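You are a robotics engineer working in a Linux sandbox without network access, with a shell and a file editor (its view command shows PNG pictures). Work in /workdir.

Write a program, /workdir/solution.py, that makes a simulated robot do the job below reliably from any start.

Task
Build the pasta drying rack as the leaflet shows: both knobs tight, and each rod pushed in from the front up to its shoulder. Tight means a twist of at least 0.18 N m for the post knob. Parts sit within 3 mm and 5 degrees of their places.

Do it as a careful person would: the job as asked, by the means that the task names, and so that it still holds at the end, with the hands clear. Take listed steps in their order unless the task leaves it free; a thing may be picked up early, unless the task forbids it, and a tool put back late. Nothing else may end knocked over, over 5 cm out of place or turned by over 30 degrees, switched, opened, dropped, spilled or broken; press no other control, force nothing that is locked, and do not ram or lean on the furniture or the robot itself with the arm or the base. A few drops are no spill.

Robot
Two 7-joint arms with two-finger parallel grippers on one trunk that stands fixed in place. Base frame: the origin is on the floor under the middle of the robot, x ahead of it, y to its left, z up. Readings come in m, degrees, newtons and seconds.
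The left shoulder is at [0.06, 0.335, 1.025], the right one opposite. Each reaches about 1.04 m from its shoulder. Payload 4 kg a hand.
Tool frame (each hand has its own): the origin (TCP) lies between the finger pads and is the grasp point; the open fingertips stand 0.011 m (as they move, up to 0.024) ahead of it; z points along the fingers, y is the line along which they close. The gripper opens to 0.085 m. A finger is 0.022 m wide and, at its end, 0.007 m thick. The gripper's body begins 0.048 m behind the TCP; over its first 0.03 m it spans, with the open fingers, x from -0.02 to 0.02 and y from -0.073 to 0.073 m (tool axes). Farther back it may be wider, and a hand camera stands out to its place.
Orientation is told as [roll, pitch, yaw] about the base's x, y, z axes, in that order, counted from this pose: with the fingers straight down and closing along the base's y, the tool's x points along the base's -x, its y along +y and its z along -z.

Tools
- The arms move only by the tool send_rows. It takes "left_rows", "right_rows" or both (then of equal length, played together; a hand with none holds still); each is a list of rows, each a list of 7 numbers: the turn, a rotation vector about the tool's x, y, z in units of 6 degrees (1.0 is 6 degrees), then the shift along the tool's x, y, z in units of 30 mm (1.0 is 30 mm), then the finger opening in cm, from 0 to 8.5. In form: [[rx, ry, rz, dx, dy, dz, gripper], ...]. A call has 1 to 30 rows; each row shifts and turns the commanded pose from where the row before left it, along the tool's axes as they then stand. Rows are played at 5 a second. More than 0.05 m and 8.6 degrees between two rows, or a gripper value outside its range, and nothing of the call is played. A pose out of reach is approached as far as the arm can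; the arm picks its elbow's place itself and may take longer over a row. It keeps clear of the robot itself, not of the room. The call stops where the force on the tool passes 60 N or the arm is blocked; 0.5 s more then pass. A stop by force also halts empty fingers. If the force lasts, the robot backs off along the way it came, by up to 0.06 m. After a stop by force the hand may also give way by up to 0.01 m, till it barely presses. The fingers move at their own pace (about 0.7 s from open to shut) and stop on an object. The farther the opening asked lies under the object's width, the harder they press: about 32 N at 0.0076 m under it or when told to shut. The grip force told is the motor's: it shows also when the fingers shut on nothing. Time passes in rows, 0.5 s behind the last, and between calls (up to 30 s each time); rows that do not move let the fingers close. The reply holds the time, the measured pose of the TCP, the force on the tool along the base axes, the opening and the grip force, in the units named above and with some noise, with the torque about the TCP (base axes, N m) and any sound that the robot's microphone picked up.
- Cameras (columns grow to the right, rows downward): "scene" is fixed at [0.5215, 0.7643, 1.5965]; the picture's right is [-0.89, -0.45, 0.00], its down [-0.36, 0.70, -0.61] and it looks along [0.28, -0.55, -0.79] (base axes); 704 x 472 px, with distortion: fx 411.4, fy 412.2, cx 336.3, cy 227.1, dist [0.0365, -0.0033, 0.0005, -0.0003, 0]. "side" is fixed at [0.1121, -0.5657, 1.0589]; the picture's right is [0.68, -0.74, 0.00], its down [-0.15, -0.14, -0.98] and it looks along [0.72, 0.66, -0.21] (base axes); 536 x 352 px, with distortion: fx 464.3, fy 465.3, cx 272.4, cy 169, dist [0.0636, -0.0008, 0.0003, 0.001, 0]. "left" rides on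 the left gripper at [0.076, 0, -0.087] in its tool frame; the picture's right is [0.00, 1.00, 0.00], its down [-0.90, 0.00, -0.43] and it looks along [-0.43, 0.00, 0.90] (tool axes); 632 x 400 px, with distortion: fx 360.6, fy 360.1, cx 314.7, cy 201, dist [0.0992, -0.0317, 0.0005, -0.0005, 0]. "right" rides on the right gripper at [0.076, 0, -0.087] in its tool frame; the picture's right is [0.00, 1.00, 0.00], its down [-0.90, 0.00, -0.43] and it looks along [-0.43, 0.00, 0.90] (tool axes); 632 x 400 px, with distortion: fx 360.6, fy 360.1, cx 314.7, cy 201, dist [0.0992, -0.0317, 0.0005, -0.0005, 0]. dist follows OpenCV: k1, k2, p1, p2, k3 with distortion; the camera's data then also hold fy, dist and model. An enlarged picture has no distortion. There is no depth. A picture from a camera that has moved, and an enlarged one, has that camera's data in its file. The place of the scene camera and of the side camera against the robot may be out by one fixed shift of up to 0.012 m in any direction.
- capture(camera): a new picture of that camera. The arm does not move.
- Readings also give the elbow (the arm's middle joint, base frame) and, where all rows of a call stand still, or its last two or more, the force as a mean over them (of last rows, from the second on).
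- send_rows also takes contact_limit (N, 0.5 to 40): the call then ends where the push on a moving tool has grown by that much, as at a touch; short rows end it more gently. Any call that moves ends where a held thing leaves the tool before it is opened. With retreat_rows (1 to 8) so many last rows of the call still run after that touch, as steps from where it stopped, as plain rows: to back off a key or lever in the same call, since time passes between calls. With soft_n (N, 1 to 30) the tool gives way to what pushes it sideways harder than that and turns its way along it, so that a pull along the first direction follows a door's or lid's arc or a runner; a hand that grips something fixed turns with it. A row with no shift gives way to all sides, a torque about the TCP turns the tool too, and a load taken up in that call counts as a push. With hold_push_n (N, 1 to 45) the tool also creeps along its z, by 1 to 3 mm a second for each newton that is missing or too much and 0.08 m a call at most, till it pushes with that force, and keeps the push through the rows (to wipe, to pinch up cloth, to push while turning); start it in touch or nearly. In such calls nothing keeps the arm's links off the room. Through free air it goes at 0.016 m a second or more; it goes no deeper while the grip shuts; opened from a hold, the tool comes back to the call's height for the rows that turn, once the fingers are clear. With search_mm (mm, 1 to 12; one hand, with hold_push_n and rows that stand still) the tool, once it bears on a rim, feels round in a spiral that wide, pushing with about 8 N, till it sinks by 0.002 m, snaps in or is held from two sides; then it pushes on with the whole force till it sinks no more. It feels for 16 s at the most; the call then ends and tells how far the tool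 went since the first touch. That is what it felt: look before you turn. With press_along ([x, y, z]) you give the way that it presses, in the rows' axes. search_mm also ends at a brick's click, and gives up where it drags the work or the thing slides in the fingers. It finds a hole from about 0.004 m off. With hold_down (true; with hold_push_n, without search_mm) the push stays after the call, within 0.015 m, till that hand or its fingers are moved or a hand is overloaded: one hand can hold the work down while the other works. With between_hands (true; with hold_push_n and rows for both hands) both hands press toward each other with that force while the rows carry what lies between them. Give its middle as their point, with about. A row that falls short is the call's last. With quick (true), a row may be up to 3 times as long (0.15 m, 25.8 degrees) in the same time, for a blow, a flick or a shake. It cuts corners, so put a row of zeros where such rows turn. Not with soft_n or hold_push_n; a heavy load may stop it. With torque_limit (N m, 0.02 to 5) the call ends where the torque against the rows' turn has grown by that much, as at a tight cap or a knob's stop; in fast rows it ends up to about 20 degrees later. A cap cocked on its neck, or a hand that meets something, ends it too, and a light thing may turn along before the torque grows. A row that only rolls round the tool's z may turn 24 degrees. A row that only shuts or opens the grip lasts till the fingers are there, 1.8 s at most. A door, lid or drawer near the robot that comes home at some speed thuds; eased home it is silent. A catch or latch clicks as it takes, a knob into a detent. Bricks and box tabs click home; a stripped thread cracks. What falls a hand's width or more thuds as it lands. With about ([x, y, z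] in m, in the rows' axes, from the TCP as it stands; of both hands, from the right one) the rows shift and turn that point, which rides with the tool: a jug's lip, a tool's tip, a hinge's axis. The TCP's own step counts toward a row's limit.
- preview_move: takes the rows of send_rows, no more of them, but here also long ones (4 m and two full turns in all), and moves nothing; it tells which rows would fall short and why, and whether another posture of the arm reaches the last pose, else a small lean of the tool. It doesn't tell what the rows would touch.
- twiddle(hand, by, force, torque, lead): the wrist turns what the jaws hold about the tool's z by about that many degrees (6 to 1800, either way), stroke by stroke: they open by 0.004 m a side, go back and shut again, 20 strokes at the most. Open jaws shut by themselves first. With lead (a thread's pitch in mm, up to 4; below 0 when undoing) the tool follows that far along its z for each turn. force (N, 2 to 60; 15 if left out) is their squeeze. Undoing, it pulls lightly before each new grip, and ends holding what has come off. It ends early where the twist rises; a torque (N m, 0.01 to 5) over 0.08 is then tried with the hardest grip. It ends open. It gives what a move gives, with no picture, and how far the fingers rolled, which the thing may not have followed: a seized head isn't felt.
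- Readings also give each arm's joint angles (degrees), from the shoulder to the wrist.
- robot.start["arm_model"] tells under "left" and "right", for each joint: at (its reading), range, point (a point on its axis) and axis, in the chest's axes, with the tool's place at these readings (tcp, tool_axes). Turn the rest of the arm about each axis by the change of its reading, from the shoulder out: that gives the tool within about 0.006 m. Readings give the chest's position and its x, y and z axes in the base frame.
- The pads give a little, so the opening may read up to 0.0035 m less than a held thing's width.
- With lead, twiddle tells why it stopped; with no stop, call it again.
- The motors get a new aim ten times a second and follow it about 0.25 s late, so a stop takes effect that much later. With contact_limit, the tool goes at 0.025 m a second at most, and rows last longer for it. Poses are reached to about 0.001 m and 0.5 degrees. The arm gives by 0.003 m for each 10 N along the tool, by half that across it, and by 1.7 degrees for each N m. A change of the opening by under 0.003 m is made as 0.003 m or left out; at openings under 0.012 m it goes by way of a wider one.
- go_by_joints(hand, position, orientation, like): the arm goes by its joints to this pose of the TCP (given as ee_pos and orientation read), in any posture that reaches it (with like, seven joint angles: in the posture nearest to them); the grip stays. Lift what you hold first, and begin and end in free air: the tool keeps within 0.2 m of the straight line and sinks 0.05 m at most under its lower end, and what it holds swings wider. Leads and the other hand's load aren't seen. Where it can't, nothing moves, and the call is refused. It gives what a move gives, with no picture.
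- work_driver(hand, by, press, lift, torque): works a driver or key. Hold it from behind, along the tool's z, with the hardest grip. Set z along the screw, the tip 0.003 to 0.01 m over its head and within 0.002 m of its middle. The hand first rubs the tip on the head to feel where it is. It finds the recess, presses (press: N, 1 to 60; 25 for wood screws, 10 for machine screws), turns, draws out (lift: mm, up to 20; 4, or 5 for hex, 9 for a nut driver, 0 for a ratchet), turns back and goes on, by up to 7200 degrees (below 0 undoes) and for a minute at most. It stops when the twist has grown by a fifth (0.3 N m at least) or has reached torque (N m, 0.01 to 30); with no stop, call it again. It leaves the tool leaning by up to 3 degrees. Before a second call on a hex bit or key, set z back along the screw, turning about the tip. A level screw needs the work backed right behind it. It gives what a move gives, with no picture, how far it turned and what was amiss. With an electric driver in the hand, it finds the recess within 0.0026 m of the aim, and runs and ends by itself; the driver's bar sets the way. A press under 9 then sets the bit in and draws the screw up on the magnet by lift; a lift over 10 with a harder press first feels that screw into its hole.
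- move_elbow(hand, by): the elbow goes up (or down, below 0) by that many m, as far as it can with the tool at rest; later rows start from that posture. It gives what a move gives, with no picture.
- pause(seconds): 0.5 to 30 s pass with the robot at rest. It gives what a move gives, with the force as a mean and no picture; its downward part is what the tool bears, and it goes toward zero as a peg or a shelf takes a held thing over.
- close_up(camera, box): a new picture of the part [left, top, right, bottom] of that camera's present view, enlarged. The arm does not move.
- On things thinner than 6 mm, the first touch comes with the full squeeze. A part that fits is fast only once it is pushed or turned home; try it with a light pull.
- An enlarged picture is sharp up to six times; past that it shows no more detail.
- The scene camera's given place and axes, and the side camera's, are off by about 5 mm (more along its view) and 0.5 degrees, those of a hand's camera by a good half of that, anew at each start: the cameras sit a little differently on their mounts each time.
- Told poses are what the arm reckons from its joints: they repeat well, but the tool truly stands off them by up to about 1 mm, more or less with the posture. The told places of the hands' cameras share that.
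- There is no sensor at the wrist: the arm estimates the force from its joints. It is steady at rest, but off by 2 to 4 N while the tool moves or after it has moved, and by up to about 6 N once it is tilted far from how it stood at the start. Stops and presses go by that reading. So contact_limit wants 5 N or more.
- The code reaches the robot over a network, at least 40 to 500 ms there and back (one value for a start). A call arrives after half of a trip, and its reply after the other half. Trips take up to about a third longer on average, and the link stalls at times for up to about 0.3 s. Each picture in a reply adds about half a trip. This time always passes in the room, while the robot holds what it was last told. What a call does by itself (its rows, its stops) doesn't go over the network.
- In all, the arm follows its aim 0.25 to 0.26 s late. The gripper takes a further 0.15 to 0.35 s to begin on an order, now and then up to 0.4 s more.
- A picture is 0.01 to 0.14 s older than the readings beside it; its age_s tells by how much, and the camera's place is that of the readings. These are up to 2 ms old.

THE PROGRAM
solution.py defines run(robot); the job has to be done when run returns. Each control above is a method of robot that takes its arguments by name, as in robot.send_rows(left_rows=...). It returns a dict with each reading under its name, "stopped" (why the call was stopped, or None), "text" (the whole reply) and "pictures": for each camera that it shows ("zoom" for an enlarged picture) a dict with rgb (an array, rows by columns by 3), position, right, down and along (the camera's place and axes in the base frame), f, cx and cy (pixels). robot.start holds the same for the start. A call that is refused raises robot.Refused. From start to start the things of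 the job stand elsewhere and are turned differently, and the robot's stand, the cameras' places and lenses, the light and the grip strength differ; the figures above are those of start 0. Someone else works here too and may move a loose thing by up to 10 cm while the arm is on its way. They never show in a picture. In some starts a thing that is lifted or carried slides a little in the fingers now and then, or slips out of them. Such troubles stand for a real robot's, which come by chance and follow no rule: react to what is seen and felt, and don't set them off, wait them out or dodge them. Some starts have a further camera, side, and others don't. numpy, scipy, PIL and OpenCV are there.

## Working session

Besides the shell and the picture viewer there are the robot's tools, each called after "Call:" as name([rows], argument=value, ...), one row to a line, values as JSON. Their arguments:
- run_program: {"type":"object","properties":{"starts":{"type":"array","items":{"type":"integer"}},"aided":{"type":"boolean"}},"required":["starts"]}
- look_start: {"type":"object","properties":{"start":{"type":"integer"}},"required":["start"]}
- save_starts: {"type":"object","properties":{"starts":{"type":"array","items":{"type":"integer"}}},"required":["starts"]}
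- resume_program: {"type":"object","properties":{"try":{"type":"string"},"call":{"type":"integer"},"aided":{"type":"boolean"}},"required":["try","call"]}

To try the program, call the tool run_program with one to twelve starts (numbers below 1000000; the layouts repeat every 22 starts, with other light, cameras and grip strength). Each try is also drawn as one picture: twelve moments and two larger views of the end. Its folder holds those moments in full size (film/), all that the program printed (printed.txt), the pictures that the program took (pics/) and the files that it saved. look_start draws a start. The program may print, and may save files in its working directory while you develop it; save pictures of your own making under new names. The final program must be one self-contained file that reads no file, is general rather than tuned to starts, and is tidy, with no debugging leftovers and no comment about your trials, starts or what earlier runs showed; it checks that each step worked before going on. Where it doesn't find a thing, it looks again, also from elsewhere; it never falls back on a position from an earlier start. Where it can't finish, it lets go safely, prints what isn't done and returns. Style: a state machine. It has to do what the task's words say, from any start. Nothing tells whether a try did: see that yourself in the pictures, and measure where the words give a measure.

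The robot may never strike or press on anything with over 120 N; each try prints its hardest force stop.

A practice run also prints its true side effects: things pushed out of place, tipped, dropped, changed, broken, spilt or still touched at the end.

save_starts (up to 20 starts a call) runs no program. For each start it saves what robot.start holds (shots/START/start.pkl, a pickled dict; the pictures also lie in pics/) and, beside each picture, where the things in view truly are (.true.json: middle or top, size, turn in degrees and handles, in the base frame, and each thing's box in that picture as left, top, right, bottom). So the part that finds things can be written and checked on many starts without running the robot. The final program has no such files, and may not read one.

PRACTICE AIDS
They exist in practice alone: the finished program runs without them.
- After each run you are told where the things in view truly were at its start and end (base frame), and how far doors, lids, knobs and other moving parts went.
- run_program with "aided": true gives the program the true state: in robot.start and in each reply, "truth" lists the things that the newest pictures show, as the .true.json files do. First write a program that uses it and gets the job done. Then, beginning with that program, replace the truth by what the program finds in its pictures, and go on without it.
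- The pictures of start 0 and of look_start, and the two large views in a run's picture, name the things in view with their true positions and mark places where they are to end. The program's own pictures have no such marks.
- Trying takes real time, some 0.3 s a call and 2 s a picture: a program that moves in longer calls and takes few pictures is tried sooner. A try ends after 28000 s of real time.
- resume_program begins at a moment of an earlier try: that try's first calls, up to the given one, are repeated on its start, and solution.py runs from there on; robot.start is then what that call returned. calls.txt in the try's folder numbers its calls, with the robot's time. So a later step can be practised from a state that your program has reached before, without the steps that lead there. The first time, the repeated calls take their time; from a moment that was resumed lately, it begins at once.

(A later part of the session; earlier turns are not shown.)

```bash
cd /workdir; cat > dump.py <<'E'
import pickle, json, numpy as np, glob
d=pickle.load(open('shots/0/start.pkl','rb'))
for k,v in d.items():
    if k=='pictures':
        for c,p in v.items(): print(c,{a:(b.shape if a=='rgb' else b) for a,b in p.items()})
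    else: print(k,':',v)
for s in range(22):
    d=pickle.load(open(f'shots/{s}/start.pkl','rb'))
    print('----',s,list(d['pictures']), d['left_ee_pos'],d['right_ee_pos'],d['chest position'], d['pictures']['scene']['position'],d['pictures']['scene']['rgb'].shape,d['pictures']['left']['rgb'].shape,d['pictures']['left']['f'])
    T=json.load(open(f'shots/{s}/pics/000_scene.true.json'))
    for t in T['things']: print('  ',t['name'],t['centre'],t['size'],t['yaw'],t['tilt'],t['foot_top_z'])
E
python3 dump.py
```

```text
stopped : None
text : time_s: 0.0
left_ee_pos: [0.5112, 0.1841, 1.0417]
left_orientation: [0.0, -0.1, -0.1]
left_ft_force: [0.0, 0.0, 0.0]
left_torque: [0.0, 0.0, 0.0]
left_finger_gap: 0.0851
left_grasp_force: 0.1
left_joint angles: [-5.0, 27.6, -37.5, 77.0, 16.7, 80.8, 148.2]
left_elbow: [0.2499, 0.3531, 1.399]
right_ee_pos: [0.4964, -0.222, 1.0562]
right_orientation: [0.0, -0.1, -0.1]
right_ft_force: [0.0, 0.0, 0.0]
right_torque: [0.0, 0.0, 0.0]
right_finger_gap: 0.0851
right_grasp_force: 0.2
right_joint angles: [-23.2, 31.7, -63.6, 79.4, 28.2, 85.7, 141.1]
right_elbow: [0.2551, -0.4231, 1.3861]
chest position: [-0.0001, -0.0001, 1.0248]
chest axes: [[1.0, -0.0002, 0.0], [0.0002, 1.0, 0.0], [0.0, 0.0, 1.0]]
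time_s : 0.0
left_ee_pos : [0.5112, 0.1841, 1.0417]
left_orientation : [0.0, -0.1, -0.1]
left_ft_force : [0.0, 0.0, 0.0]
left_torque : [0.0, 0.0, 0.0]
left_finger_gap : 0.0851
left_grasp_force : 0.1
left_joint angles : [-5.0, 27.6, -37.5, 77.0, 16.7, 80.8, 148.2]
left_elbow : [0.2499, 0.3531, 1.399]
right_ee_pos : [0.4964, -0.222, 1.0562]
right_orientation : [0.0, -0.1, -0.1]
right_ft_force : [0.0, 0.0, 0.0]
right_torque : [0.0, 0.0, 0.0]
right_finger_gap : 0.0851
right_grasp_force : 0.2
right_joint angles : [-23.2, 31.7, -63.6, 79.4, 28.2, 85.7, 141.1]
right_elbow : [0.2551, -0.4231, 1.3861]
chest position : [-0.0001, -0.0001, 1.0248]
chest axes : [[1.0, -0.0002, 0.0], [0.0002, 1.0, 0.0], [0.0, 0.0, 1.0]]
scene {'position': array([0.5215, 0.7643, 1.5965]), 'right': array([-0.891, -0.454,  0.   ]), 'down': array([-0.3589,  0.7045, -0.6122]), 'along': array([ 0.2779, -0.5455, -0.7907]), 'f': 411.4, 'cx': 336.3, 'cy': 227.1, 'fy': 412.2, 'dist': array([ 0.0365, -0.0033,  0.0005, -0.0003,  0.    ]), 'model': 'radial', 'age_s': 0.022, 'rgb': (472, 704, 3)}
right {'position': array([ 0.4204, -0.2203,  1.1427]), 'right': array([-1.e-04,  1.e+00,  6.e-04]), 'down': array([ 9.027e-01, -1.000e-04,  4.302e-01]), 'along': array([ 4.302e-01,  5.000e-04, -9.027e-01]), 'f': 360.6, 'cx': 314.7, 'cy': 201.0, 'fy': 360.1, 'dist': array([ 0.0992, -0.0317,  0.0005, -0.0005,  0.    ]), 'model': 'radial', 'age_s': 0.04, 'rgb': (400, 632, 3)}
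left {'position': array([0.4344, 0.1844, 1.1289]), 'right': array([-9.e-04,  1.e+00,  1.e-04]), 'down': array([9.028e-01, 8.000e-04, 4.301e-01]), 'along': array([ 4.301e-01,  6.000e-04, -9.028e-01]), 'f': 360.6, 'cx': 314.7, 'cy': 201.0, 'fy': 360.1, 'dist': array([ 0.0992, -0.0317,  0.0005, -0.0005,  0.    ]), 'model': 'radial', 'age_s': 0.036, 'rgb': (400, 632, 3)}
side {'position': array([ 0.1121, -0.5657,  1.0589]), 'right': array([ 0.6774, -0.7356,  0.    ]), 'down': array([-0.1548, -0.1425, -0.9776]), 'along': array([ 0.7192,  0.6622, -0.2104]), 'f': 464.3, 'cx': 272.4, 'cy': 169.0, 'fy': 465.3, 'dist': array([ 0.0636, -0.0008,  0.0003,  0.001 ,  0.    ]), 'model': 'radial', 'age_s': 0.051, 'rgb': (352, 536, 3)}
arm_model : {'left': {'at': [-5.04, 27.63, -37.46, 77.0, 16.65, 80.79, 148.18], 'range': [[-175.0, 175.0], [-126.0, 126.0], [-175.0, 175.0], [2.0, 145.0], [-175.0, 175.0], [-117.0, 117.0], [-175.0, 175.0]], 'point': [[0.06, 0.33, -0.1284], [0.0595, 0.3354, 0.0], [0.1562, 0.3503, 0.1864], [0.2504, 0.3535, 0.3746], [0.4222, 0.2396, 0.3432], [0.5109, 0.1842, 0.3263], [0.511, 0.1842, 0.1588]], 'axis': [[0.0, 0.0, -1.0], [-0.0879, 0.9961, 0.0], [0.462, 0.0408, 0.886], [0.467, 0.838, -0.2821], [0.8386, -0.521, -0.1594], [0.5278, 0.8493, 0.0009], [0.001, 0.0004, -1.0]], 'slides': [False, False, False, False, False, False, False], 'tcp': [0.5111, 0.1842, 0.0168], 'tool_axes': [[-1.0, 0.0007, -0.001], [0.0007, 1.0, 0.0004], [0.001, 0.0004, -1.0]]}, 'right': {'at': [-23.17, 31.7, -63.57, 79.41, 28.16, 85.71, 141.13], 'range': [[-175.0, 175.0], [-126.0, 126.0], [-175.0, 175.0], [2.0, 145.0], [-175.0, 175.0], [-117.0, 117.0], [-175.0, 175.0]], 'point': [[0.06, -0.33, -0.1284], [0.0579, -0.3349, 0.0], [0.157, -0.3843, 0.179], [0.2553, -0.4233, 0.361], [0.414, -0.2885, 0.3487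], [0.4962, -0.2222, 0.3409], [0.4963, -0.222, 0.1734]], 'axis': [[0.0, 0.0, 1.0], [0.3935, 0.9193, 0.0], [-0.4831, 0.2068, -0.8508], [-0.5253, 0.7089, 0.4706], [-0.7774, -0.6248, 0.0735], [-0.6265, 0.7795, -0.0001], [-0.0011, -0.0008, 1.0]], 'slides': [False, False, False, False, False, False, False], 'tcp': [0.4964, -0.2219, 0.0314], 'tool_axes': [[-1.0, 0.0014, -0.0011], [0.0014, 1.0, 0.0008], [0.0011, 0.0008, -1.0]]}}
---- 0 ['scene', 'right', 'left', 'side'] [0.5112, 0.1841, 1.0417] [0.4964, -0.222, 1.0562] [-0.0001, -0.0001, 1.0248] [0.5215 0.7643 1.5965] (472, 704, 3) (400, 632, 3) 360.6
   pasta rack foot [0.902, 0.139, 0.755] [0.34, 0.12, 0.03] -82.0 0 [0.74, 0.77]
   rack post [0.719, 0.459, 0.752] [0.024, 0.024, 0.251] -94.0 90 [0.74, 0.764]
   rack post [0.75, 0.552, 0.752] [0.024, 0.024, 0.251] -72.0 90 [0.74, 0.764]
   cross beam [0.753, 0.372, 0.754] [0.32, 0.03, 0.028] -175.0 0 [0.74, 0.768]
   drying rod [0.686, -0.034, 0.747] [0.014, 0.23, 0.014] 97.0 0 [0.74, 0.754]
   drying rod [0.724, -0.163, 0.764] [0.014, 0.23, 0.014] -72.0 8 [0.756, 0.772]
   drying rod [0.735, -0.197, 0.764] [0.014, 0.23, 0.014] -72.0 8 [0.756, 0.772]
   drying rod [0.746, -0.232, 0.764] [0.014, 0.23, 0.014] -72.0 8 [0.756, 0.772]
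   drying rod [0.757, -0.266, 0.764] [0.014, 0.23, 0.014] -72.0 8 [0.756, 0.772]
   drying rod [0.768, -0.3, 0.764] [0.014, 0.23, 0.014] -72.0 8 [0.756, 0.772]
   post knob [0.704, 0.153, 0.757] [0.03, 0.029, 0.035] -125.0 0 [0.74, 0.775]
   post knob [0.75, 0.277, 0.757] [0.03, 0.029, 0.035] -91.0 0 [0.74, 0.775]
   rod rest [0.735, -0.215, 0.752] [0.21, 0.14, 0.025] -72.0 0 [0.74, 0.765]
---- 1 ['scene', 'right', 'left', 'side'] [0.4882, 0.239, 1.0498] [0.4874, -0.2414, 1.0085] [-0.0, 0.0002, 1.0248] [0.4012 0.832  1.5231] (472, 704, 3) (400, 632, 3) 360.6
   pasta rack foot [0.815, 0.137, 0.755] [0.34, 0.12, 0.03] -122.0 0 [0.74, 0.77]
   rack post [0.696, 0.441, 0.752] [0.024, 0.024, 0.251] -89.0 90 [0.74, 0.764]
   rack post [0.752, 0.568, 0.752] [0.024, 0.024, 0.251] -74.0 90 [0.74, 0.764]
   cross beam [0.693, 0.388, 0.754] [0.32, 0.03, 0.028] 0.0 0 [0.74, 0.768]
   drying rod [0.751, -0.142, 0.764] [0.014, 0.23, 0.014] -87.0 8 [0.756, 0.772]
   drying rod [0.753, -0.177, 0.764] [0.014, 0.23, 0.014] -87.0 8 [0.756, 0.772]
   drying rod [0.754, -0.213, 0.764] [0.014, 0.23, 0.014] -87.0 8 [0.756, 0.772]
   drying rod [0.756, -0.249, 0.764] [0.014, 0.23, 0.014] -87.0 8 [0.756, 0.772]
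   drying rod [0.758, -0.285, 0.764] [0.014, 0.23, 0.014] -87.0 8 [0.756, 0.772]
   drying rod [0.76, -0.321, 0.764] [0.014, 0.23, 0.014] -87.0 8 [0.756, 0.772]
   post knob [0.555, 0.262, 0.757] [0.03, 0.029, 0.035] 33.0 0 [0.74, 0.775]
   post knob [0.561, 0.13, 0.757] [0.03, 0.029, 0.035] -171.0 0 [0.74, 0.775]
   rod rest [0.75, -0.231, 0.752] [0.21, 0.14, 0.025] -87.0 0 [0.74, 0.765]
---- 2 ['scene', 'right', 'left', 'side'] [0.4885, 0.2375, 1.0495] [0.4462, -0.1122, 1.066] [-0.0, 0.0, 1.0249] [0.4232 0.8521 1.5853] (472, 704, 3) (400, 632, 3) 360.6
   pasta rack foot [0.745, 0.185, 0.755] [0.34, 0.12, 0.03] -99.0 0 [0.74, 0.77]
   rack post [0.646, 0.509, 0.752] [0.024, 0.024, 0.251] -87.0 90 [0.74, 0.764]
   rack post [0.762, 0.614, 0.752] [0.024, 0.024, 0.251] -105.0 90 [0.74, 0.764]
   cross beam [0.72, 0.454, 0.754] [0.32, 0.03, 0.028] 2.0 0 [0.74, 0.768]
   drying rod [0.708, -0.068, 0.764] [0.014, 0.23, 0.014] -96.0 8 [0.756, 0.772]
   drying rod [0.704, -0.104, 0.764] [0.014, 0.23, 0.014] -96.0 8 [0.756, 0.772]
   drying rod [0.701, -0.14, 0.764] [0.014, 0.23, 0.014] -96.0 8 [0.756, 0.772]
   drying rod [0.697, -0.176, 0.764] [0.014, 0.23, 0.014] -96.0 8 [0.756, 0.772]
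   drying rod [0.693, -0.212, 0.764] [0.014, 0.23, 0.014] -96.0 8 [0.756, 0.772]
   drying rod [0.68, -0.335, 0.747] [0.014, 0.23, 0.014] -134.0 0 [0.74, 0.754]
   post knob [0.507, 0.273, 0.757] [0.03, 0.029, 0.035] -123.0 0 [0.74, 0.775]
   post knob [0.596, 0.283, 0.757] [0.03, 0.029, 0.035] 108.0 0 [0.74, 0.775]
   rod rest [0.694, -0.157, 0.752] [0.21, 0.14, 0.025] -96.0 0 [0.74, 0.765]
---- 3 ['scene', 'right', 'left', 'side'] [0.4924, 0.2296, 1.047] [0.4352, -0.1475, 1.0864] [-0.0001, 0.0, 1.0248] [ 0.513  -0.593   1.5735] (472, 704, 3) (400, 632, 3) 360.6
   pasta rack foot [0.761, 0.127, 0.755] [0.34, 0.12, 0.03] 96.0 0 [0.74, 0.77]
   rack post [0.65, 0.389, 0.752] [0.024, 0.024, 0.251] -90.0 90 [0.74, 0.764]
   rack post [0.726, 0.505, 0.752] [0.024, 0.024, 0.251] -119.0 90 [0.74, 0.764]
   cross beam [0.665, 0.335, 0.754] [0.32, 0.03, 0.028] 0.0 0 [0.74, 0.768]
   drying rod [0.512, -0.085, 0.748] [0.014, 0.23, 0.014] 56.0 11 [0.735, 0.761]
   drying rod [0.624, -0.187, 0.764] [0.014, 0.23, 0.014] -71.0 8 [0.756, 0.772]
   drying rod [0.636, -0.221, 0.764] [0.014, 0.23, 0.014] -71.0 8 [0.756, 0.772]
   drying rod [0.647, -0.255, 0.764] [0.014, 0.23, 0.014] -71.0 8 [0.756, 0.772]
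   drying rod [0.659, -0.289, 0.764] [0.014, 0.23, 0.014] -71.0 8 [0.756, 0.772]
   drying rod [0.671, -0.323, 0.764] [0.014, 0.23, 0.014] -71.0 8 [0.756, 0.772]
   post knob [0.583, 0.194, 0.757] [0.03, 0.029, 0.035] -147.0 0 [0.74, 0.775]
   post knob [0.605, 0.071, 0.757] [0.03, 0.029, 0.035] -163.0 0 [0.74, 0.775]
   rod rest [0.636, -0.239, 0.752] [0.21, 0.14, 0.025] -71.0 0 [0.74, 0.765]
---- 4 ['scene', 'right', 'left', 'side'] [0.4408, 0.1309, 1.0885] [0.505, -0.2005, 1.0422] [0.0, -0.0, 1.0247] [ 0.3806 -0.9325  1.7347] (472, 704, 3) (400, 632, 3) 360.6
   pasta rack foot [0.662, 0.013, 0.755] [0.34, 0.12, 0.03] 17.0 0 [0.74, 0.77]
   rack post [0.606, 0.414, 0.752] [0.024, 0.024, 0.251] -90.0 90 [0.74, 0.764]
   rack post [0.621, 0.499, 0.752] [0.024, 0.024, 0.251] -91.0 90 [0.74, 0.764]
   cross beam [0.626, 0.339, 0.754] [0.32, 0.03, 0.028] 6.0 0 [0.74, 0.768]
   drying rod [0.629, -0.129, 0.764] [0.014, 0.23, 0.014] -91.0 8 [0.756, 0.772]
   drying rod [0.628, -0.165, 0.764] [0.014, 0.23, 0.014] -91.0 8 [0.756, 0.772]
   drying rod [0.627, -0.201, 0.764] [0.014, 0.23, 0.014] -91.0 8 [0.756, 0.772]
   drying rod [0.627, -0.237, 0.764] [0.014, 0.23, 0.014] -91.0 8 [0.756, 0.772]
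   drying rod [0.626, -0.273, 0.764] [0.014, 0.23, 0.014] -91.0 8 [0.756, 0.772]
   drying rod [0.621, -0.377, 0.747] [0.014, 0.23, 0.014] 74.0 0 [0.74, 0.754]
   post knob [0.492, 0.206, 0.757] [0.03, 0.029, 0.035] -167.0 0 [0.74, 0.775]
   post knob [0.713, 0.27, 0.757] [0.03, 0.029, 0.035] -147.0 0 [0.74, 0.775]
   rod rest [0.622, -0.218, 0.752] [0.21, 0.14, 0.025] -91.0 0 [0.74, 0.765]
---- 5 ['scene', 'right', 'left', 'side'] [0.4982, 0.2171, 0.9986] [0.4257, -0.1755, 1.0612] [0.0001, -0.0001, 1.0249] [0.2982 1.2015 1.537 ] (472, 704, 3) (400, 632, 3) 360.6
   pasta rack foot [0.704, 0.107, 0.755] [0.34, 0.12, 0.03] 0.0 0 [0.74, 0.77]
   rack post [0.761, 0.45, 0.752] [0.024, 0.024, 0.251] -81.0 90 [0.74, 0.764]
   rack post [0.651, 0.555, 0.752] [0.024, 0.024, 0.251] -83.0 90 [0.74, 0.764]
   cross beam [0.642, 0.381, 0.754] [0.32, 0.03, 0.028] -180.0 0 [0.74, 0.768]
   drying rod [0.665, -0.051, 0.747] [0.014, 0.23, 0.014] -91.0 0 [0.74, 0.754]
   drying rod [0.741, -0.171, 0.764] [0.014, 0.23, 0.014] -110.0 8 [0.756, 0.772]
   drying rod [0.729, -0.205, 0.764] [0.014, 0.23, 0.014] -110.0 8 [0.756, 0.772]
   drying rod [0.717, -0.238, 0.764] [0.014, 0.23, 0.014] -110.0 8 [0.756, 0.772]
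   drying rod [0.705, -0.272, 0.764] [0.014, 0.23, 0.014] -110.0 8 [0.756, 0.772]
   drying rod [0.692, -0.306, 0.764] [0.014, 0.23, 0.014] -110.0 8 [0.756, 0.772]
   post knob [0.609, 0.311, 0.757] [0.03, 0.029, 0.035] -35.0 0 [0.74, 0.775]
   post knob [0.589, 0.201, 0.757] [0.03, 0.029, 0.035] -87.0 0 [0.74, 0.775]
   rod rest [0.719, -0.219, 0.752] [0.21, 0.14, 0.025] -110.0 0 [0.74, 0.765]
---- 6 ['scene', 'right', 'left', 'side'] [0.5179, 0.165, 1.0002] [0.4099, -0.2087, 1.0837] [0.0001, 0.0003, 1.0247] [ 0.4979 -0.5231  1.6792] (472, 704, 3) (400, 632, 3) 360.6
   pasta rack foot [0.714, 0.091, 0.755] [0.34, 0.12, 0.03] -96.0 0 [0.74, 0.77]
   rack post [0.698, 0.403, 0.752] [0.024, 0.024, 0.251] -102.0 90 [0.74, 0.764]
   rack post [0.736, 0.486, 0.752] [0.024, 0.024, 0.251] -89.0 90 [0.74, 0.764]
   cross beam [0.663, 0.326, 0.754] [0.32, 0.03, 0.028] 4.0 0 [0.74, 0.768]
   drying rod [0.689, -0.192, 0.764] [0.014, 0.23, 0.014] -126.0 8 [0.756, 0.772]
   drying rod [0.668, -0.222, 0.764] [0.014, 0.23, 0.014] -126.0 8 [0.756, 0.772]
   drying rod [0.647, -0.251, 0.764] [0.014, 0.23, 0.014] -126.0 8 [0.756, 0.772]
   drying rod [0.626, -0.28, 0.764] [0.014, 0.23, 0.014] -126.0 8 [0.756, 0.772]
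   drying rod [0.605, -0.309, 0.764] [0.014, 0.23, 0.014] -126.0 8 [0.756, 0.772]
   drying rod [0.584, -0.339, 0.764] [0.014, 0.23, 0.014] -126.0 8 [0.756, 0.772]
   post knob [0.567, 0.183, 0.757] [0.03, 0.029, 0.035] -68.0 0 [0.74, 0.775]
   post knob [0.593, 0.043, 0.757] [0.03, 0.029, 0.035] 131.0 0 [0.74, 0.775]
   rod rest [0.633, -0.262, 0.752] [0.21, 0.14, 0.025] -126.0 0 [0.74, 0.765]
---- 7 ['scene', 'right', 'left', 'side'] [0.5011, 0.2107, 1.0124] [0.5064, -0.1968, 1.0284] [0.0001, -0.0, 1.0247] [ 0.9616 -0.344   1.6762] (472, 704, 3) (400, 632, 3) 360.6
   pasta rack foot [0.7, 0.067, 0.755] [0.34, 0.12, 0.03] -72.0 0 [0.74, 0.77]
   rack post [0.618, 0.354, 0.752] [0.024, 0.024, 0.251] -94.0 90 [0.74, 0.764]
   rack post [0.7, 0.432, 0.752] [0.024, 0.024, 0.251] -86.0 90 [0.74, 0.764]
   cross beam [0.581, 0.292, 0.754] [0.32, 0.03, 0.028] -4.0 0 [0.74, 0.768]
   drying rod [0.504, -0.156, 0.764] [0.014, 0.23, 0.014] -92.0 8 [0.756, 0.772]
   drying rod [0.503, -0.192, 0.764] [0.014, 0.23, 0.014] -92.0 8 [0.756, 0.772]
   drying rod [0.502, -0.228, 0.764] [0.014, 0.23, 0.014] -92.0 8 [0.756, 0.772]
   drying rod [0.501, -0.264, 0.764] [0.014, 0.23, 0.014] -92.0 8 [0.756, 0.772]
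   drying rod [0.499, -0.3, 0.764] [0.014, 0.23, 0.014] -92.0 8 [0.756, 0.772]
   drying rod [0.498, -0.336, 0.764] [0.014, 0.23, 0.014] -92.0 8 [0.756, 0.772]
   post knob [0.533, 0.152, 0.757] [0.03, 0.029, 0.035] -71.0 0 [0.74, 0.775]
   post knob [0.461, 0.027, 0.757] [0.03, 0.029, 0.035] 7.0 0 [0.74, 0.775]
   rod rest [0.496, -0.245, 0.752] [0.21, 0.14, 0.025] -92.0 0 [0.74, 0.765]
---- 8 ['scene', 'right', 'left', 'side'] [0.5314, 0.1151, 1.0245] [0.5139, -0.4035, 1.012] [0.0, -0.0001, 1.0248] [ 1.0076 -0.4804  1.7196] (472, 704, 3) (400, 632, 3) 360.6
   pasta rack foot [0.67, -0.011, 0.755] [0.34, 0.12, 0.03] -95.0 0 [0.74, 0.77]
   rack post [0.622, 0.309, 0.752] [0.024, 0.024, 0.251] -84.0 90 [0.74, 0.764]
   rack post [0.559, 0.384, 0.752] [0.024, 0.024, 0.251] -93.0 90 [0.74, 0.764]
   cross beam [0.612, 0.251, 0.754] [0.32, 0.03, 0.028] 0.0 0 [0.74, 0.768]
   drying rod [0.524, -0.234, 0.764] [0.014, 0.23, 0.014] -90.0 8 [0.756, 0.772]
   drying rod [0.525, -0.27, 0.764] [0.014, 0.23, 0.014] -90.0 8 [0.756, 0.772]
   drying rod [0.525, -0.306, 0.764] [0.014, 0.23, 0.014] -90.0 8 [0.756, 0.772]
   drying rod [0.525, -0.342, 0.764] [0.014, 0.23, 0.014] -90.0 8 [0.756, 0.772]
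   drying rod [0.525, -0.378, 0.764] [0.014, 0.23, 0.014] -90.0 8 [0.756, 0.772]
   drying rod [0.594, -0.526, 0.747] [0.014, 0.23, 0.014] 140.0 0 [0.74, 0.754]
< truncated lines 168-180 >
....772]
   drying rod [0.644, -0.262, 0.764] [0.014, 0.23, 0.014] -79.0 8 [0.756, 0.772]
   drying rod [0.616, -0.347, 0.747] [0.014, 0.23, 0.014] 111.0 0 [0.74, 0.754]
   post knob [0.6, 0.193, 0.757] [0.03, 0.029, 0.035] -91.0 0 [0.74, 0.775]
   post knob [0.589, 0.111, 0.757] [0.03, 0.029, 0.035] 33.0 0 [0.74, 0.775]
   rod rest [0.628, -0.209, 0.752] [0.21, 0.14, 0.025] -79.0 0 [0.74, 0.765]
---- 10 ['scene', 'right', 'left', 'side'] [0.551, 0.2987, 0.9889] [0.4438, -0.1207, 1.0884] [-0.0, -0.0, 1.0249] [ 0.7789 -0.5514  1.6048] (472, 704, 3) (400, 632, 3) 360.6
   pasta rack foot [0.722, 0.124, 0.755] [0.34, 0.12, 0.03] -95.0 0 [0.74, 0.77]
   rack post [0.713, 0.465, 0.752] [0.024, 0.024, 0.251] -95.0 90 [0.74, 0.764]
   rack post [0.641, 0.541, 0.752] [0.024, 0.024, 0.251] -78.0 90 [0.74, 0.764]
   cross beam [0.662, 0.373, 0.754] [0.32, 0.03, 0.028] -7.0 0 [0.74, 0.768]
   drying rod [0.666, -0.086, 0.764] [0.014, 0.23, 0.014] -90.0 8 [0.756, 0.772]
   drying rod [0.665, -0.122, 0.764] [0.014, 0.23, 0.014] -90.0 8 [0.756, 0.772]
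   drying rod [0.665, -0.158, 0.764] [0.014, 0.23, 0.014] -90.0 8 [0.756, 0.772]
   drying rod [0.665, -0.194, 0.764] [0.014, 0.23, 0.014] -90.0 8 [0.756, 0.772]
   drying rod [0.665, -0.23, 0.764] [0.014, 0.23, 0.014] -90.0 8 [0.756, 0.772]
   drying rod [0.678, -0.335, 0.747] [0.014, 0.23, 0.014] -91.0 0 [0.74, 0.754]
   post knob [0.6, 0.275, 0.757] [0.03, 0.029, 0.035] -79.0 0 [0.74, 0.775]
   post knob [0.556, 0.134, 0.757] [0.03, 0.029, 0.035] 66.0 0 [0.74, 0.775]
   rod rest [0.66, -0.175, 0.752] [0.21, 0.14, 0.025] -90.0 0 [0.74, 0.765]
---- 11 ['scene', 'right', 'left', 'side'] [0.518, 0.1653, 1.0378] [0.4517, -0.3027, 1.0305] [-0.0001, -0.0002, 1.0247] [0.3743 1.0697 1.6254] (472, 704, 3) (400, 632, 3) 360.6
   pasta rack foot [0.676, 0.033, 0.755] [0.34, 0.12, 0.03] 99.0 0 [0.74, 0.77]
   rack post [0.589, 0.353, 0.752] [0.024, 0.024, 0.251] -92.0 90 [0.74, 0.764]
   rack post [0.581, 0.44, 0.752] [0.024, 0.024, 0.251] -93.0 90 [0.74, 0.764]
   cross beam [0.597, 0.277, 0.754] [0.32, 0.03, 0.028] -4.0 0 [0.74, 0.768]
   drying rod [0.634, -0.222, 0.764] [0.014, 0.23, 0.014] -98.0 8 [0.756, 0.772]
   drying rod [0.629, -0.258, 0.764] [0.014, 0.23, 0.014] -98.0 8 [0.756, 0.772]
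   drying rod [0.624, -0.294, 0.764] [0.014, 0.23, 0.014] -98.0 8 [0.756, 0.772]
   drying rod [0.619, -0.329, 0.764] [0.014, 0.23, 0.014] -98.0 8 [0.756, 0.772]
   drying rod [0.614, -0.365, 0.764] [0.014, 0.23, 0.014] -98.0 8 [0.756, 0.772]
   drying rod [0.609, -0.401, 0.764] [0.014, 0.23, 0.014] -98.0 8 [0.756, 0.772]
   post knob [0.445, 0.146, 0.757] [0.03, 0.029, 0.035] -39.0 0 [0.74, 0.775]
   post knob [0.499, 0.142, 0.757] [0.03, 0.029, 0.035] -85.0 0 [0.74, 0.775]
   rod rest [0.617, -0.31, 0.752] [0.21, 0.14, 0.025] -98.0 0 [0.74, 0.765]
---- 12 ['scene', 'right', 'left', 'side'] [0.5185, 0.1611, 1.0019] [0.4887, -0.2383, 1.0106] [0.0001, 0.0001, 1.0247] [ 0.6489 -0.5398  1.6926] (472, 704, 3) (400, 632, 3) 360.6
   pasta rack foot [0.722, 0.073, 0.755] [0.34, 0.12, 0.03] 96.0 0 [0.74, 0.77]
   rack post [0.66, 0.362, 0.752] [0.024, 0.024, 0.251] -98.0 90 [0.74, 0.764]
   rack post [0.664, 0.434, 0.752] [0.024, 0.024, 0.251] -95.0 90 [0.74, 0.764]
   cross beam [0.682, 0.286, 0.754] [0.32, 0.03, 0.028] 0.0 0 [0.74, 0.768]
   drying rod [0.695, -0.165, 0.764] [0.014, 0.23, 0.014] -102.0 8 [0.756, 0.772]
   drying rod [0.688, -0.2, 0.764] [0.014, 0.23, 0.014] -102.0 8 [0.756, 0.772]
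   drying rod [0.681, -0.235, 0.764] [0.014, 0.23, 0.014] -102.0 8 [0.756, 0.772]
   drying rod [0.673, -0.27, 0.764] [0.014, 0.23, 0.014] -102.0 8 [0.756, 0.772]
   drying rod [0.666, -0.306, 0.764] [0.014, 0.23, 0.014] -102.0 8 [0.756, 0.772]
   drying rod [0.669, -0.413, 0.747] [0.014, 0.23, 0.014] -97.0 0 [0.74, 0.754]
   post knob [0.608, 0.209, 0.757] [0.03, 0.029, 0.035] -65.0 0 [0.74, 0.775]
   post knob [0.548, 0.045, 0.757] [0.03, 0.029, 0.035] 139.0 0 [0.74, 0.775]
   rod rest [0.672, -0.251, 0.752] [0.21, 0.14, 0.025] -102.0 0 [0.74, 0.765]
---- 13 ['scene', 'right', 'left', 'side'] [0.4414, 0.1272, 1.0431] [0.3996, -0.2281, 1.0954] [-0.0001, 0.0001, 1.0248] [ 0.3047 -0.6553  1.994 ] (472, 704, 3) (400, 632, 3) 360.6
   pasta rack foot [0.82, 0.041, 0.755] [0.34, 0.12, 0.03] -102.0 0 [0.74, 0.77]
   rack post [0.679, 0.33, 0.752] [0.024, 0.024, 0.251] -89.0 90 [0.74, 0.764]
   rack post [0.773, 0.466, 0.752] [0.024, 0.024, 0.251] -103.0 90 [0.74, 0.764]
   cross beam [0.686, 0.277, 0.754] [0.32, 0.03, 0.028] 2.0 0 [0.74, 0.768]
   drying rod [0.666, -0.202, 0.764] [0.014, 0.23, 0.014] -88.0 8 [0.756, 0.772]
   drying rod [0.667, -0.238, 0.764] [0.014, 0.23, 0.014] -88.0 8 [0.756, 0.772]
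   drying rod [0.669, -0.274, 0.764] [0.014, 0.23, 0.014] -88.0 8 [0.756, 0.772]
   drying rod [0.67, -0.31, 0.764] [0.014, 0.23, 0.014] -88.0 8 [0.756, 0.772]
   drying rod [0.671, -0.346, 0.764] [0.014, 0.23, 0.014] -88.0 8 [0.756, 0.772]
   drying rod [0.672, -0.382, 0.764] [0.014, 0.23, 0.014] -88.0 8 [0.756, 0.772]
   post knob [0.654, 0.213, 0.757] [0.03, 0.029, 0.035] -32.0 0 [0.74, 0.775]
   post knob [0.682, 0.035, 0.757] [0.03, 0.029, 0.035] -70.0 0 [0.74, 0.775]
   rod rest [0.664, -0.291, 0.752] [0.21, 0.14, 0.025] -88.0 0 [0.74, 0.765]
---- 14 ['scene', 'right', 'left', 'side'] [0.4387, 0.1364, 1.0907] [0.4774, -0.2605, 1.0667] [0.0001, 0.0001, 1.0246] [0.2716 1.3793 1.806 ] (472, 704, 3) (400, 632, 3) 360.6
   pasta rack foot [0.848, 0.056, 0.755] [0.34, 0.12, 0.03] -82.0 0 [0.74, 0.77]
   rack post [0.745, 0.371, 0.752] [0.024, 0.024, 0.251] -92.0 90 [0.74, 0.764]
   rack post [0.684, 0.443, 0.752] [0.024, 0.024, 0.251] -91.0 90 [0.74, 0.764]
   cross beam [0.744, 0.296, 0.754] [0.32, 0.03, 0.028] 0.0 0 [0.74, 0.768]
   drying rod [0.703, -0.221, 0.764] [0.014, 0.23, 0.014] -127.0 8 [0.756, 0.772]
   drying rod [0.681, -0.25, 0.764] [0.014, 0.23, 0.014] -127.0 8 [0.756, 0.772]
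   drying rod [0.659, -0.278, 0.764] [0.014, 0.23, 0.014] -127.0 8 [0.756, 0.772]
   drying rod [0.637, -0.307, 0.764] [0.014, 0.23, 0.014] -127.0 8 [0.756, 0.772]
   drying rod [0.615, -0.335, 0.764] [0.014, 0.23, 0.014] -127.0 8 [0.756, 0.772]
   drying rod [0.593, -0.364, 0.764] [0.014, 0.23, 0.014] -127.0 8 [0.756, 0.772]
   post knob [0.575, 0.213, 0.757] [0.03, 0.029, 0.035] 112.0 0 [0.74, 0.775]
   post knob [0.721, 0.137, 0.757] [0.03, 0.029, 0.035] -105.0 0 [0.74, 0.775]
   rod rest [0.645, -0.289, 0.752] [0.21, 0.14, 0.025] -127.0 0 [0.74, 0.765]
---- 15 ['scene', 'right', 'left', 'side'] [0.4456, 0.1139, 1.0815] [0.4687, -0.2756, 1.0674] [-0.0001, -0.0, 1.0248] [ 0.5322 -0.4996  1.6971] (472, 704, 3) (400, 632, 3) 360.6
   pasta rack foot [0.753, 0.115, 0.755] [0.34, 0.12, 0.03] 72.0 0 [0.74, 0.77]
   rack post [0.694, 0.414, 0.752] [0.024, 0.024, 0.251] -87.0 90 [0.74, 0.764]
   rack post [0.69, 0.481, 0.752] [0.024, 0.024, 0.251] -90.0 90 [0.74, 0.764]
   cross beam [0.498, 0.149, 0.754] [0.32, 0.03, 0.028] 90.0 0 [0.74, 0.768]
   drying rod [0.619, -0.103, 0.747] [0.014, 0.23, 0.014] 85.0 0 [0.74, 0.754]
   drying rod [0.641, -0.171, 0.764] [0.014, 0.23, 0.014] -90.0 9 [0.756, 0.772]
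   drying rod [0.665, -0.208, 0.764] [0.014, 0.23, 0.014] -90.0 8 [0.756, 0.772]
   drying rod [0.665, -0.244, 0.764] [0.014, 0.23, 0.014] -90.0 8 [0.756, 0.772]
   drying rod [0.665, -0.28, 0.764] [0.014, 0.23, 0.014] -90.0 8 [0.756, 0.772]
   drying rod [0.674, -0.367, 0.747] [0.014, 0.23, 0.014] -81.0 0 [0.74, 0.754]
   post knob [0.603, 0.253, 0.757] [0.03, 0.029, 0.035] 100.0 0 [0.74, 0.775]
   post knob [0.562, 0.128, 0.757] [0.03, 0.029, 0.035] -42.0 0 [0.74, 0.775]
   rod rest [0.66, -0.225, 0.752] [0.21, 0.14, 0.025] -90.0 0 [0.74, 0.765]
---- 16 ['scene', 'right', 'left', 'side'] [0.4788, 0.257, 1.0906] [0.5221, -0.1486, 0.9995] [-0.0001, 0.0, 1.0248] [0.5452 0.8783 1.5553] (472, 704, 3) (400, 632, 3) 360.6
   pasta rack foot [0.773, 0.189, 0.755] [0.34, 0.12, 0.03] -99.0 0 [0.74, 0.77]
   rack post [0.712, 0.525, 0.752] [0.024, 0.024, 0.251] -92.0 90 [0.74, 0.764]
   rack post [0.771, 0.614, 0.752] [0.024, 0.024, 0.251] -81.0 90 [0.74, 0.764]
   cross beam [0.707, 0.433, 0.754] [0.32, 0.03, 0.028] -9.0 0 [0.74, 0.768]
   drying rod [0.676, -0.027, 0.764] [0.014, 0.23, 0.014] -90.0 8 [0.756, 0.772]
   drying rod [0.676, -0.063, 0.764] [0.014, 0.23, 0.014] -90.0 8 [0.756, 0.772]
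   drying rod [0.676, -0.099, 0.764] [0.014, 0.23, 0.014] -90.0 8 [0.756, 0.772]
   drying rod [0.675, -0.135, 0.764] [0.014, 0.23, 0.014] -90.0 8 [0.756, 0.772]
   drying rod [0.675, -0.171, 0.764] [0.014, 0.23, 0.014] -90.0 8 [0.756, 0.772]
   drying rod [0.656, -0.272, 0.747] [0.014, 0.23, 0.014] -98.0 0 [0.74, 0.754]
   post knob [0.548, 0.193, 0.757] [0.03, 0.029, 0.035] -91.0 0 [0.74, 0.775]
   post knob [0.642, 0.215, 0.757] [0.03, 0.029, 0.035] 36.0 0 [0.74, 0.775]
   rod rest [0.671, -0.116, 0.752] [0.21, 0.14, 0.025] -91.0 0 [0.74, 0.765]
---- 17 ['scene', 'right', 'left', 'side'] [0.4473, 0.1066, 1.0468] [0.4657, -0.2802, 1.0855] [-0.0, -0.0001, 1.0249] [ 0.462  -0.7688  1.4513] (472, 704, 3) (400, 632, 3) 360.6
   pasta rack foot [0.759, 0.072, 0.755] [0.34, 0.12, 0.03] 68.0 0 [0.74, 0.77]
   rack post [0.718, 0.357, 0.752] [0.024, 0.024, 0.251] -96.0 90 [0.74, 0.764]
   rack post [0.692, 0.418, 0.752] [0.024, 0.024, 0.251] -92.0 90 [0.74, 0.764]
   cross beam [0.683, 0.293, 0.754] [0.32, 0.03, 0.028] -2.0 0 [0.74, 0.768]
   drying rod [0.659, -0.199, 0.764] [0.014, 0.23, 0.014] -124.0 8 [0.756, 0.772]
   drying rod [0.639, -0.228, 0.764] [0.014, 0.23, 0.014] -124.0 8 [0.756, 0.772]
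   drying rod [0.619, -0.258, 0.764] [0.014, 0.23, 0.014] -124.0 8 [0.756, 0.772]
   drying rod [0.598, -0.288, 0.764] [0.014, 0.23, 0.014] -124.0 8 [0.756, 0.772]
   drying rod [0.578, -0.317, 0.764] [0.014, 0.23, 0.014] -124.0 8 [0.756, 0.772]
   drying rod [0.611, -0.438, 0.747] [0.014, 0.23, 0.014] 87.0 0 [0.74, 0.754]
   post knob [0.583, 0.193, 0.757] [0.03, 0.029, 0.035] -80.0 0 [0.74, 0.775]
   post knob [0.521, 0.031, 0.757] [0.03, 0.029, 0.035] -49.0 0 [0.74, 0.775]
   rod rest [0.605, -0.269, 0.752] [0.21, 0.14, 0.025] -124.0 0 [0.74, 0.765]
---- 18 ['scene', 'right', 'left', 'side'] [0.4682, 0.2759, 1.0396] [0.5297, -0.1206, 1.017] [0.0001, 0.0001, 1.0248] [ 1.0365 -0.3499  1.6312] (472, 704, 3) (400, 632, 3) 360.6
   pasta rack foot [0.846, 0.18, 0.755] [0.34, 0.12, 0.03] -92.0 0 [0.74, 0.77]
   rack post [0.758, 0.47, 0.752] [0.024, 0.024, 0.251] -89.0 90 [0.74, 0.764]
   rack post [0.751, 0.568, 0.752] [0.024, 0.024, 0.251] -70.0 90 [0.74, 0.764]
   cross beam [0.772, 0.401, 0.754] [0.32, 0.03, 0.028] 3.0 0 [0.74, 0.768]
   drying rod [0.727, -0.095, 0.764] [0.014, 0.23, 0.014] -112.0 8 [0.756, 0.772]
   drying rod [0.714, -0.128, 0.764] [0.014, 0.23, 0.014] -112.0 8 [0.756, 0.772]
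   drying rod [0.7, -0.161, 0.764] [0.014, 0.23, 0.014] -112.0 8 [0.756, 0.772]
   drying rod [0.686, -0.194, 0.764] [0.014, 0.23, 0.014] -112.0 8 [0.756, 0.772]
   drying rod [0.673, -0.228, 0.764] [0.014, 0.23, 0.014] -112.0 8 [0.756, 0.772]
   drying rod [0.659, -0.261, 0.764] [0.014, 0.23, 0.014] -112.0 8 [0.756, 0.772]
   post knob [0.66, 0.28, 0.757] [0.03, 0.029, 0.035] 63.0 0 [0.74, 0.775]
   post knob [0.696, 0.142, 0.757] [0.03, 0.029, 0.035] -141.0 0 [0.74, 0.775]
   rod rest [0.689, -0.175, 0.752] [0.21, 0.14, 0.025] -112.0 0 [0.74, 0.765]
---- 19 ['scene', 'right', 'left', 'side'] [0.5528, 0.3058, 1.0032] [0.4441, -0.1191, 1.0582] [0.0, 0.0002, 1.0249] [ 0.368  -0.6512  1.3907] (472, 704, 3) (400, 632, 3) 360.6
   pasta rack foot [0.682, 0.154, 0.755] [0.34, 0.12, 0.03] -102.0 0 [0.74, 0.77]
   rack post [0.643, 0.465, 0.752] [0.024, 0.024, 0.251] -91.0 90 [0.74, 0.764]
   rack post [0.696, 0.55, 0.752] [0.024, 0.024, 0.251] -95.0 90 [0.74, 0.764]
   cross beam [0.716, 0.403, 0.754] [0.32, 0.03, 0.028] -179.0 0 [0.74, 0.768]
   drying rod [0.662, -0.122, 0.764] [0.014, 0.23, 0.014] -107.0 8 [0.756, 0.772]
   drying rod [0.651, -0.156, 0.764] [0.014, 0.23, 0.014] -107.0 8 [0.756, 0.772]
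   drying rod [0.64, -0.191, 0.764] [0.014, 0.23, 0.014] -107.0 8 [0.756, 0.772]
   drying rod [0.63, -0.225, 0.764] [0.014, 0.23, 0.014] -107.0 8 [0.756, 0.772]
   drying rod [0.619, -0.259, 0.764] [0.014, 0.23, 0.014] -107.0 8 [0.756, 0.772]
   drying rod [0.608, -0.294, 0.764] [0.014, 0.23, 0.014] -107.0 8 [0.756, 0.772]
   post knob [0.541, 0.297, 0.757] [0.03, 0.029, 0.035] -73.0 0 [0.74, 0.775]
   post knob [0.501, 0.092, 0.757] [0.03, 0.029, 0.035] -124.0 0 [0.74, 0.775]
   rod rest [0.63, -0.206, 0.752] [0.21, 0.14, 0.025] -107.0 0 [0.74, 0.765]
---- 20 ['scene', 'right', 'left', 'side'] [0.5089, 0.1894, 1.0003] [0.4583, -0.293, 1.096] [-0.0001, 0.0, 1.0248] [ 0.4661 -0.6603  1.5097] (472, 704, 3) (400, 632, 3) 360.6
   pasta rack foot [0.72, 0.004, 0.755] [0.34, 0.12, 0.03] 179.0 0 [0.74, 0.77]
   rack post [0.665, 0.357, 0.752] [0.024, 0.024, 0.251] -87.0 90 [0.74, 0.764]
   rack post [0.753, 0.46, 0.752] [0.024, 0.024, 0.251] -99.0 90 [0.74, 0.764]
   cross beam [0.663, 0.302, 0.754] [0.32, 0.03, 0.028] 0.0 0 [0.74, 0.768]
   drying rod [0.664, -0.193, 0.764] [0.014, 0.23, 0.014] -78.0 8 [0.756, 0.772]
   drying rod [0.671, -0.228, 0.764] [0.014, 0.23, 0.014] -78.0 8 [0.756, 0.772]
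   drying rod [0.678, -0.263, 0.764] [0.014, 0.23, 0.014] -78.0 8 [0.756, 0.772]
   drying rod [0.685, -0.298, 0.764] [0.014, 0.23, 0.014] -78.0 8 [0.756, 0.772]
   drying rod [0.692, -0.334, 0.764] [0.014, 0.23, 0.014] -78.0 8 [0.756, 0.772]
   drying rod [0.7, -0.369, 0.764] [0.014, 0.23, 0.014] -78.0 8 [0.756, 0.772]
   post knob [0.594, 0.225, 0.757] [0.03, 0.029, 0.035] 38.0 0 [0.74, 0.775]
   post knob [0.559, 0.131, 0.757] [0.03, 0.029, 0.035] -109.0 0 [0.74, 0.775]
   rod rest [0.677, -0.281, 0.752] [0.21, 0.14, 0.025] -79.0 0 [0.74, 0.765]
---- 21 ['scene', 'right', 'left', 'side'] [0.468, 0.2759, 1.0947] [0.4979, -0.2182, 1.0121] [-0.0, 0.0002, 1.0248] [ 0.4176 -0.9392  1.5732] (472, 704, 3) (400, 632, 3) 360.6
   pasta rack foot [0.812, 0.137, 0.755] [0.34, 0.12, 0.03] 90.0 0 [0.74, 0.77]
   rack post [0.703, 0.459, 0.752] [0.024, 0.024, 0.251] -80.0 90 [0.74, 0.764]
   rack post [0.66, 0.551, 0.752] [0.024, 0.024, 0.251] -93.0 90 [0.74, 0.764]
   cross beam [0.676, 0.388, 0.754] [0.32, 0.03, 0.028] 180.0 0 [0.74, 0.768]
   drying rod [0.614, -0.083, 0.764] [0.014, 0.23, 0.014] -72.0 8 [0.756, 0.772]
   drying rod [0.624, -0.118, 0.764] [0.014, 0.23, 0.014] -72.0 8 [0.756, 0.772]
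   drying rod [0.635, -0.152, 0.764] [0.014, 0.23, 0.014] -72.0 8 [0.756, 0.772]
   drying rod [0.646, -0.186, 0.764] [0.014, 0.23, 0.014] -72.0 8 [0.756, 0.772]
   drying rod [0.657, -0.221, 0.764] [0.014, 0.23, 0.014] -72.0 8 [0.756, 0.772]
   drying rod [0.668, -0.255, 0.764] [0.014, 0.23, 0.014] -72.0 8 [0.756, 0.772]
   post knob [0.701, 0.204, 0.757] [0.03, 0.029, 0.035] -81.0 0 [0.74, 0.775]
   post knob [0.628, 0.106, 0.757] [0.03, 0.029, 0.035] 129.0 0 [0.74, 0.775]
   rod rest [0.636, -0.17, 0.752] [0.21, 0.14, 0.025] -72.0 0 [0.74, 0.765]
```

```bash
cd /workdir; mkdir -p v; cat > sheet.py <<'E'
import sys, cv2, numpy as np
def sheet(files,out,cols=3,w=None,labels=None):
    ims=[cv2.imread(f) if isinstance(f,str) else f for f in files]
    w=w or ims[0].shape[1]
    ims=[cv2.resize(i,(w,int(i.shape[0]*w/i.shape[1])),interpolation=cv2.INTER_AREA) for i in ims]
    h=max(i.shape[0] for i in ims)
    rows=(len(ims)+cols-1)//cols
    S=np.zeros((rows*h,cols*w,3),np.uint8)
    for k,i in enumerate(ims):
        r,c=divmod(k,cols); S[r*h:r*h+i.shape[0],c*w:(c+1)*w]=i
        lab=labels[k] if labels else (files[k][-28:] if isinstance(files[k],str) else str(k))
        cv2.putText(S,lab,(c*w+4,r*h+14),0,0.45,(0,255,255),1)
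    cv2.imwrite(out,S)
if __name__=='__main__':
    sheet(sys.argv[4:],sys.argv[1],int(sys.argv[2]),int(sys.argv[3]))
E
python3 sheet.py v/a.png 3 640 $(for i in 1 2 3 4 5 6 7 8 9; do echo shots/$i/pics/000_scene.png; done)
python3 sheet.py v/b.png 3 640 $(for i in 10 11 12 13 14 15 16 17 18 19 20 21; do echo shots/$i/pics/000_scene.png; done)
cat > solution.py <<'E'
import numpy as np
def run(robot):
    robot.close_up(camera="side", box=[260,80,410,215])
    robot.close_up(camera="side", box=[270,85,345,145])
    robot.close_up(camera="side", box=[330,85,405,150])
    robot.close_up(camera="scene", box=[135,60,320,265])
    robot.close_up(camera="scene", box=[170,160,270,260])
    robot.close_up(camera="scene", box=[220,110,320,210])
    robot.close_up(camera="scene", box=[220,250,400,400])
    r=robot.close_up(camera="scene", box=[370,110,470,210])
    print(r['text']); print({k:v for k,v in r['pictures']['zoom'].items() if k!='rgb'}, r['pictures']['zoom']['rgb'].shape)
    print([a for a in dir(robot) if not a.startswith('_')])
    print(robot.start.get('truth'))
E
```

```text
(no output)
```

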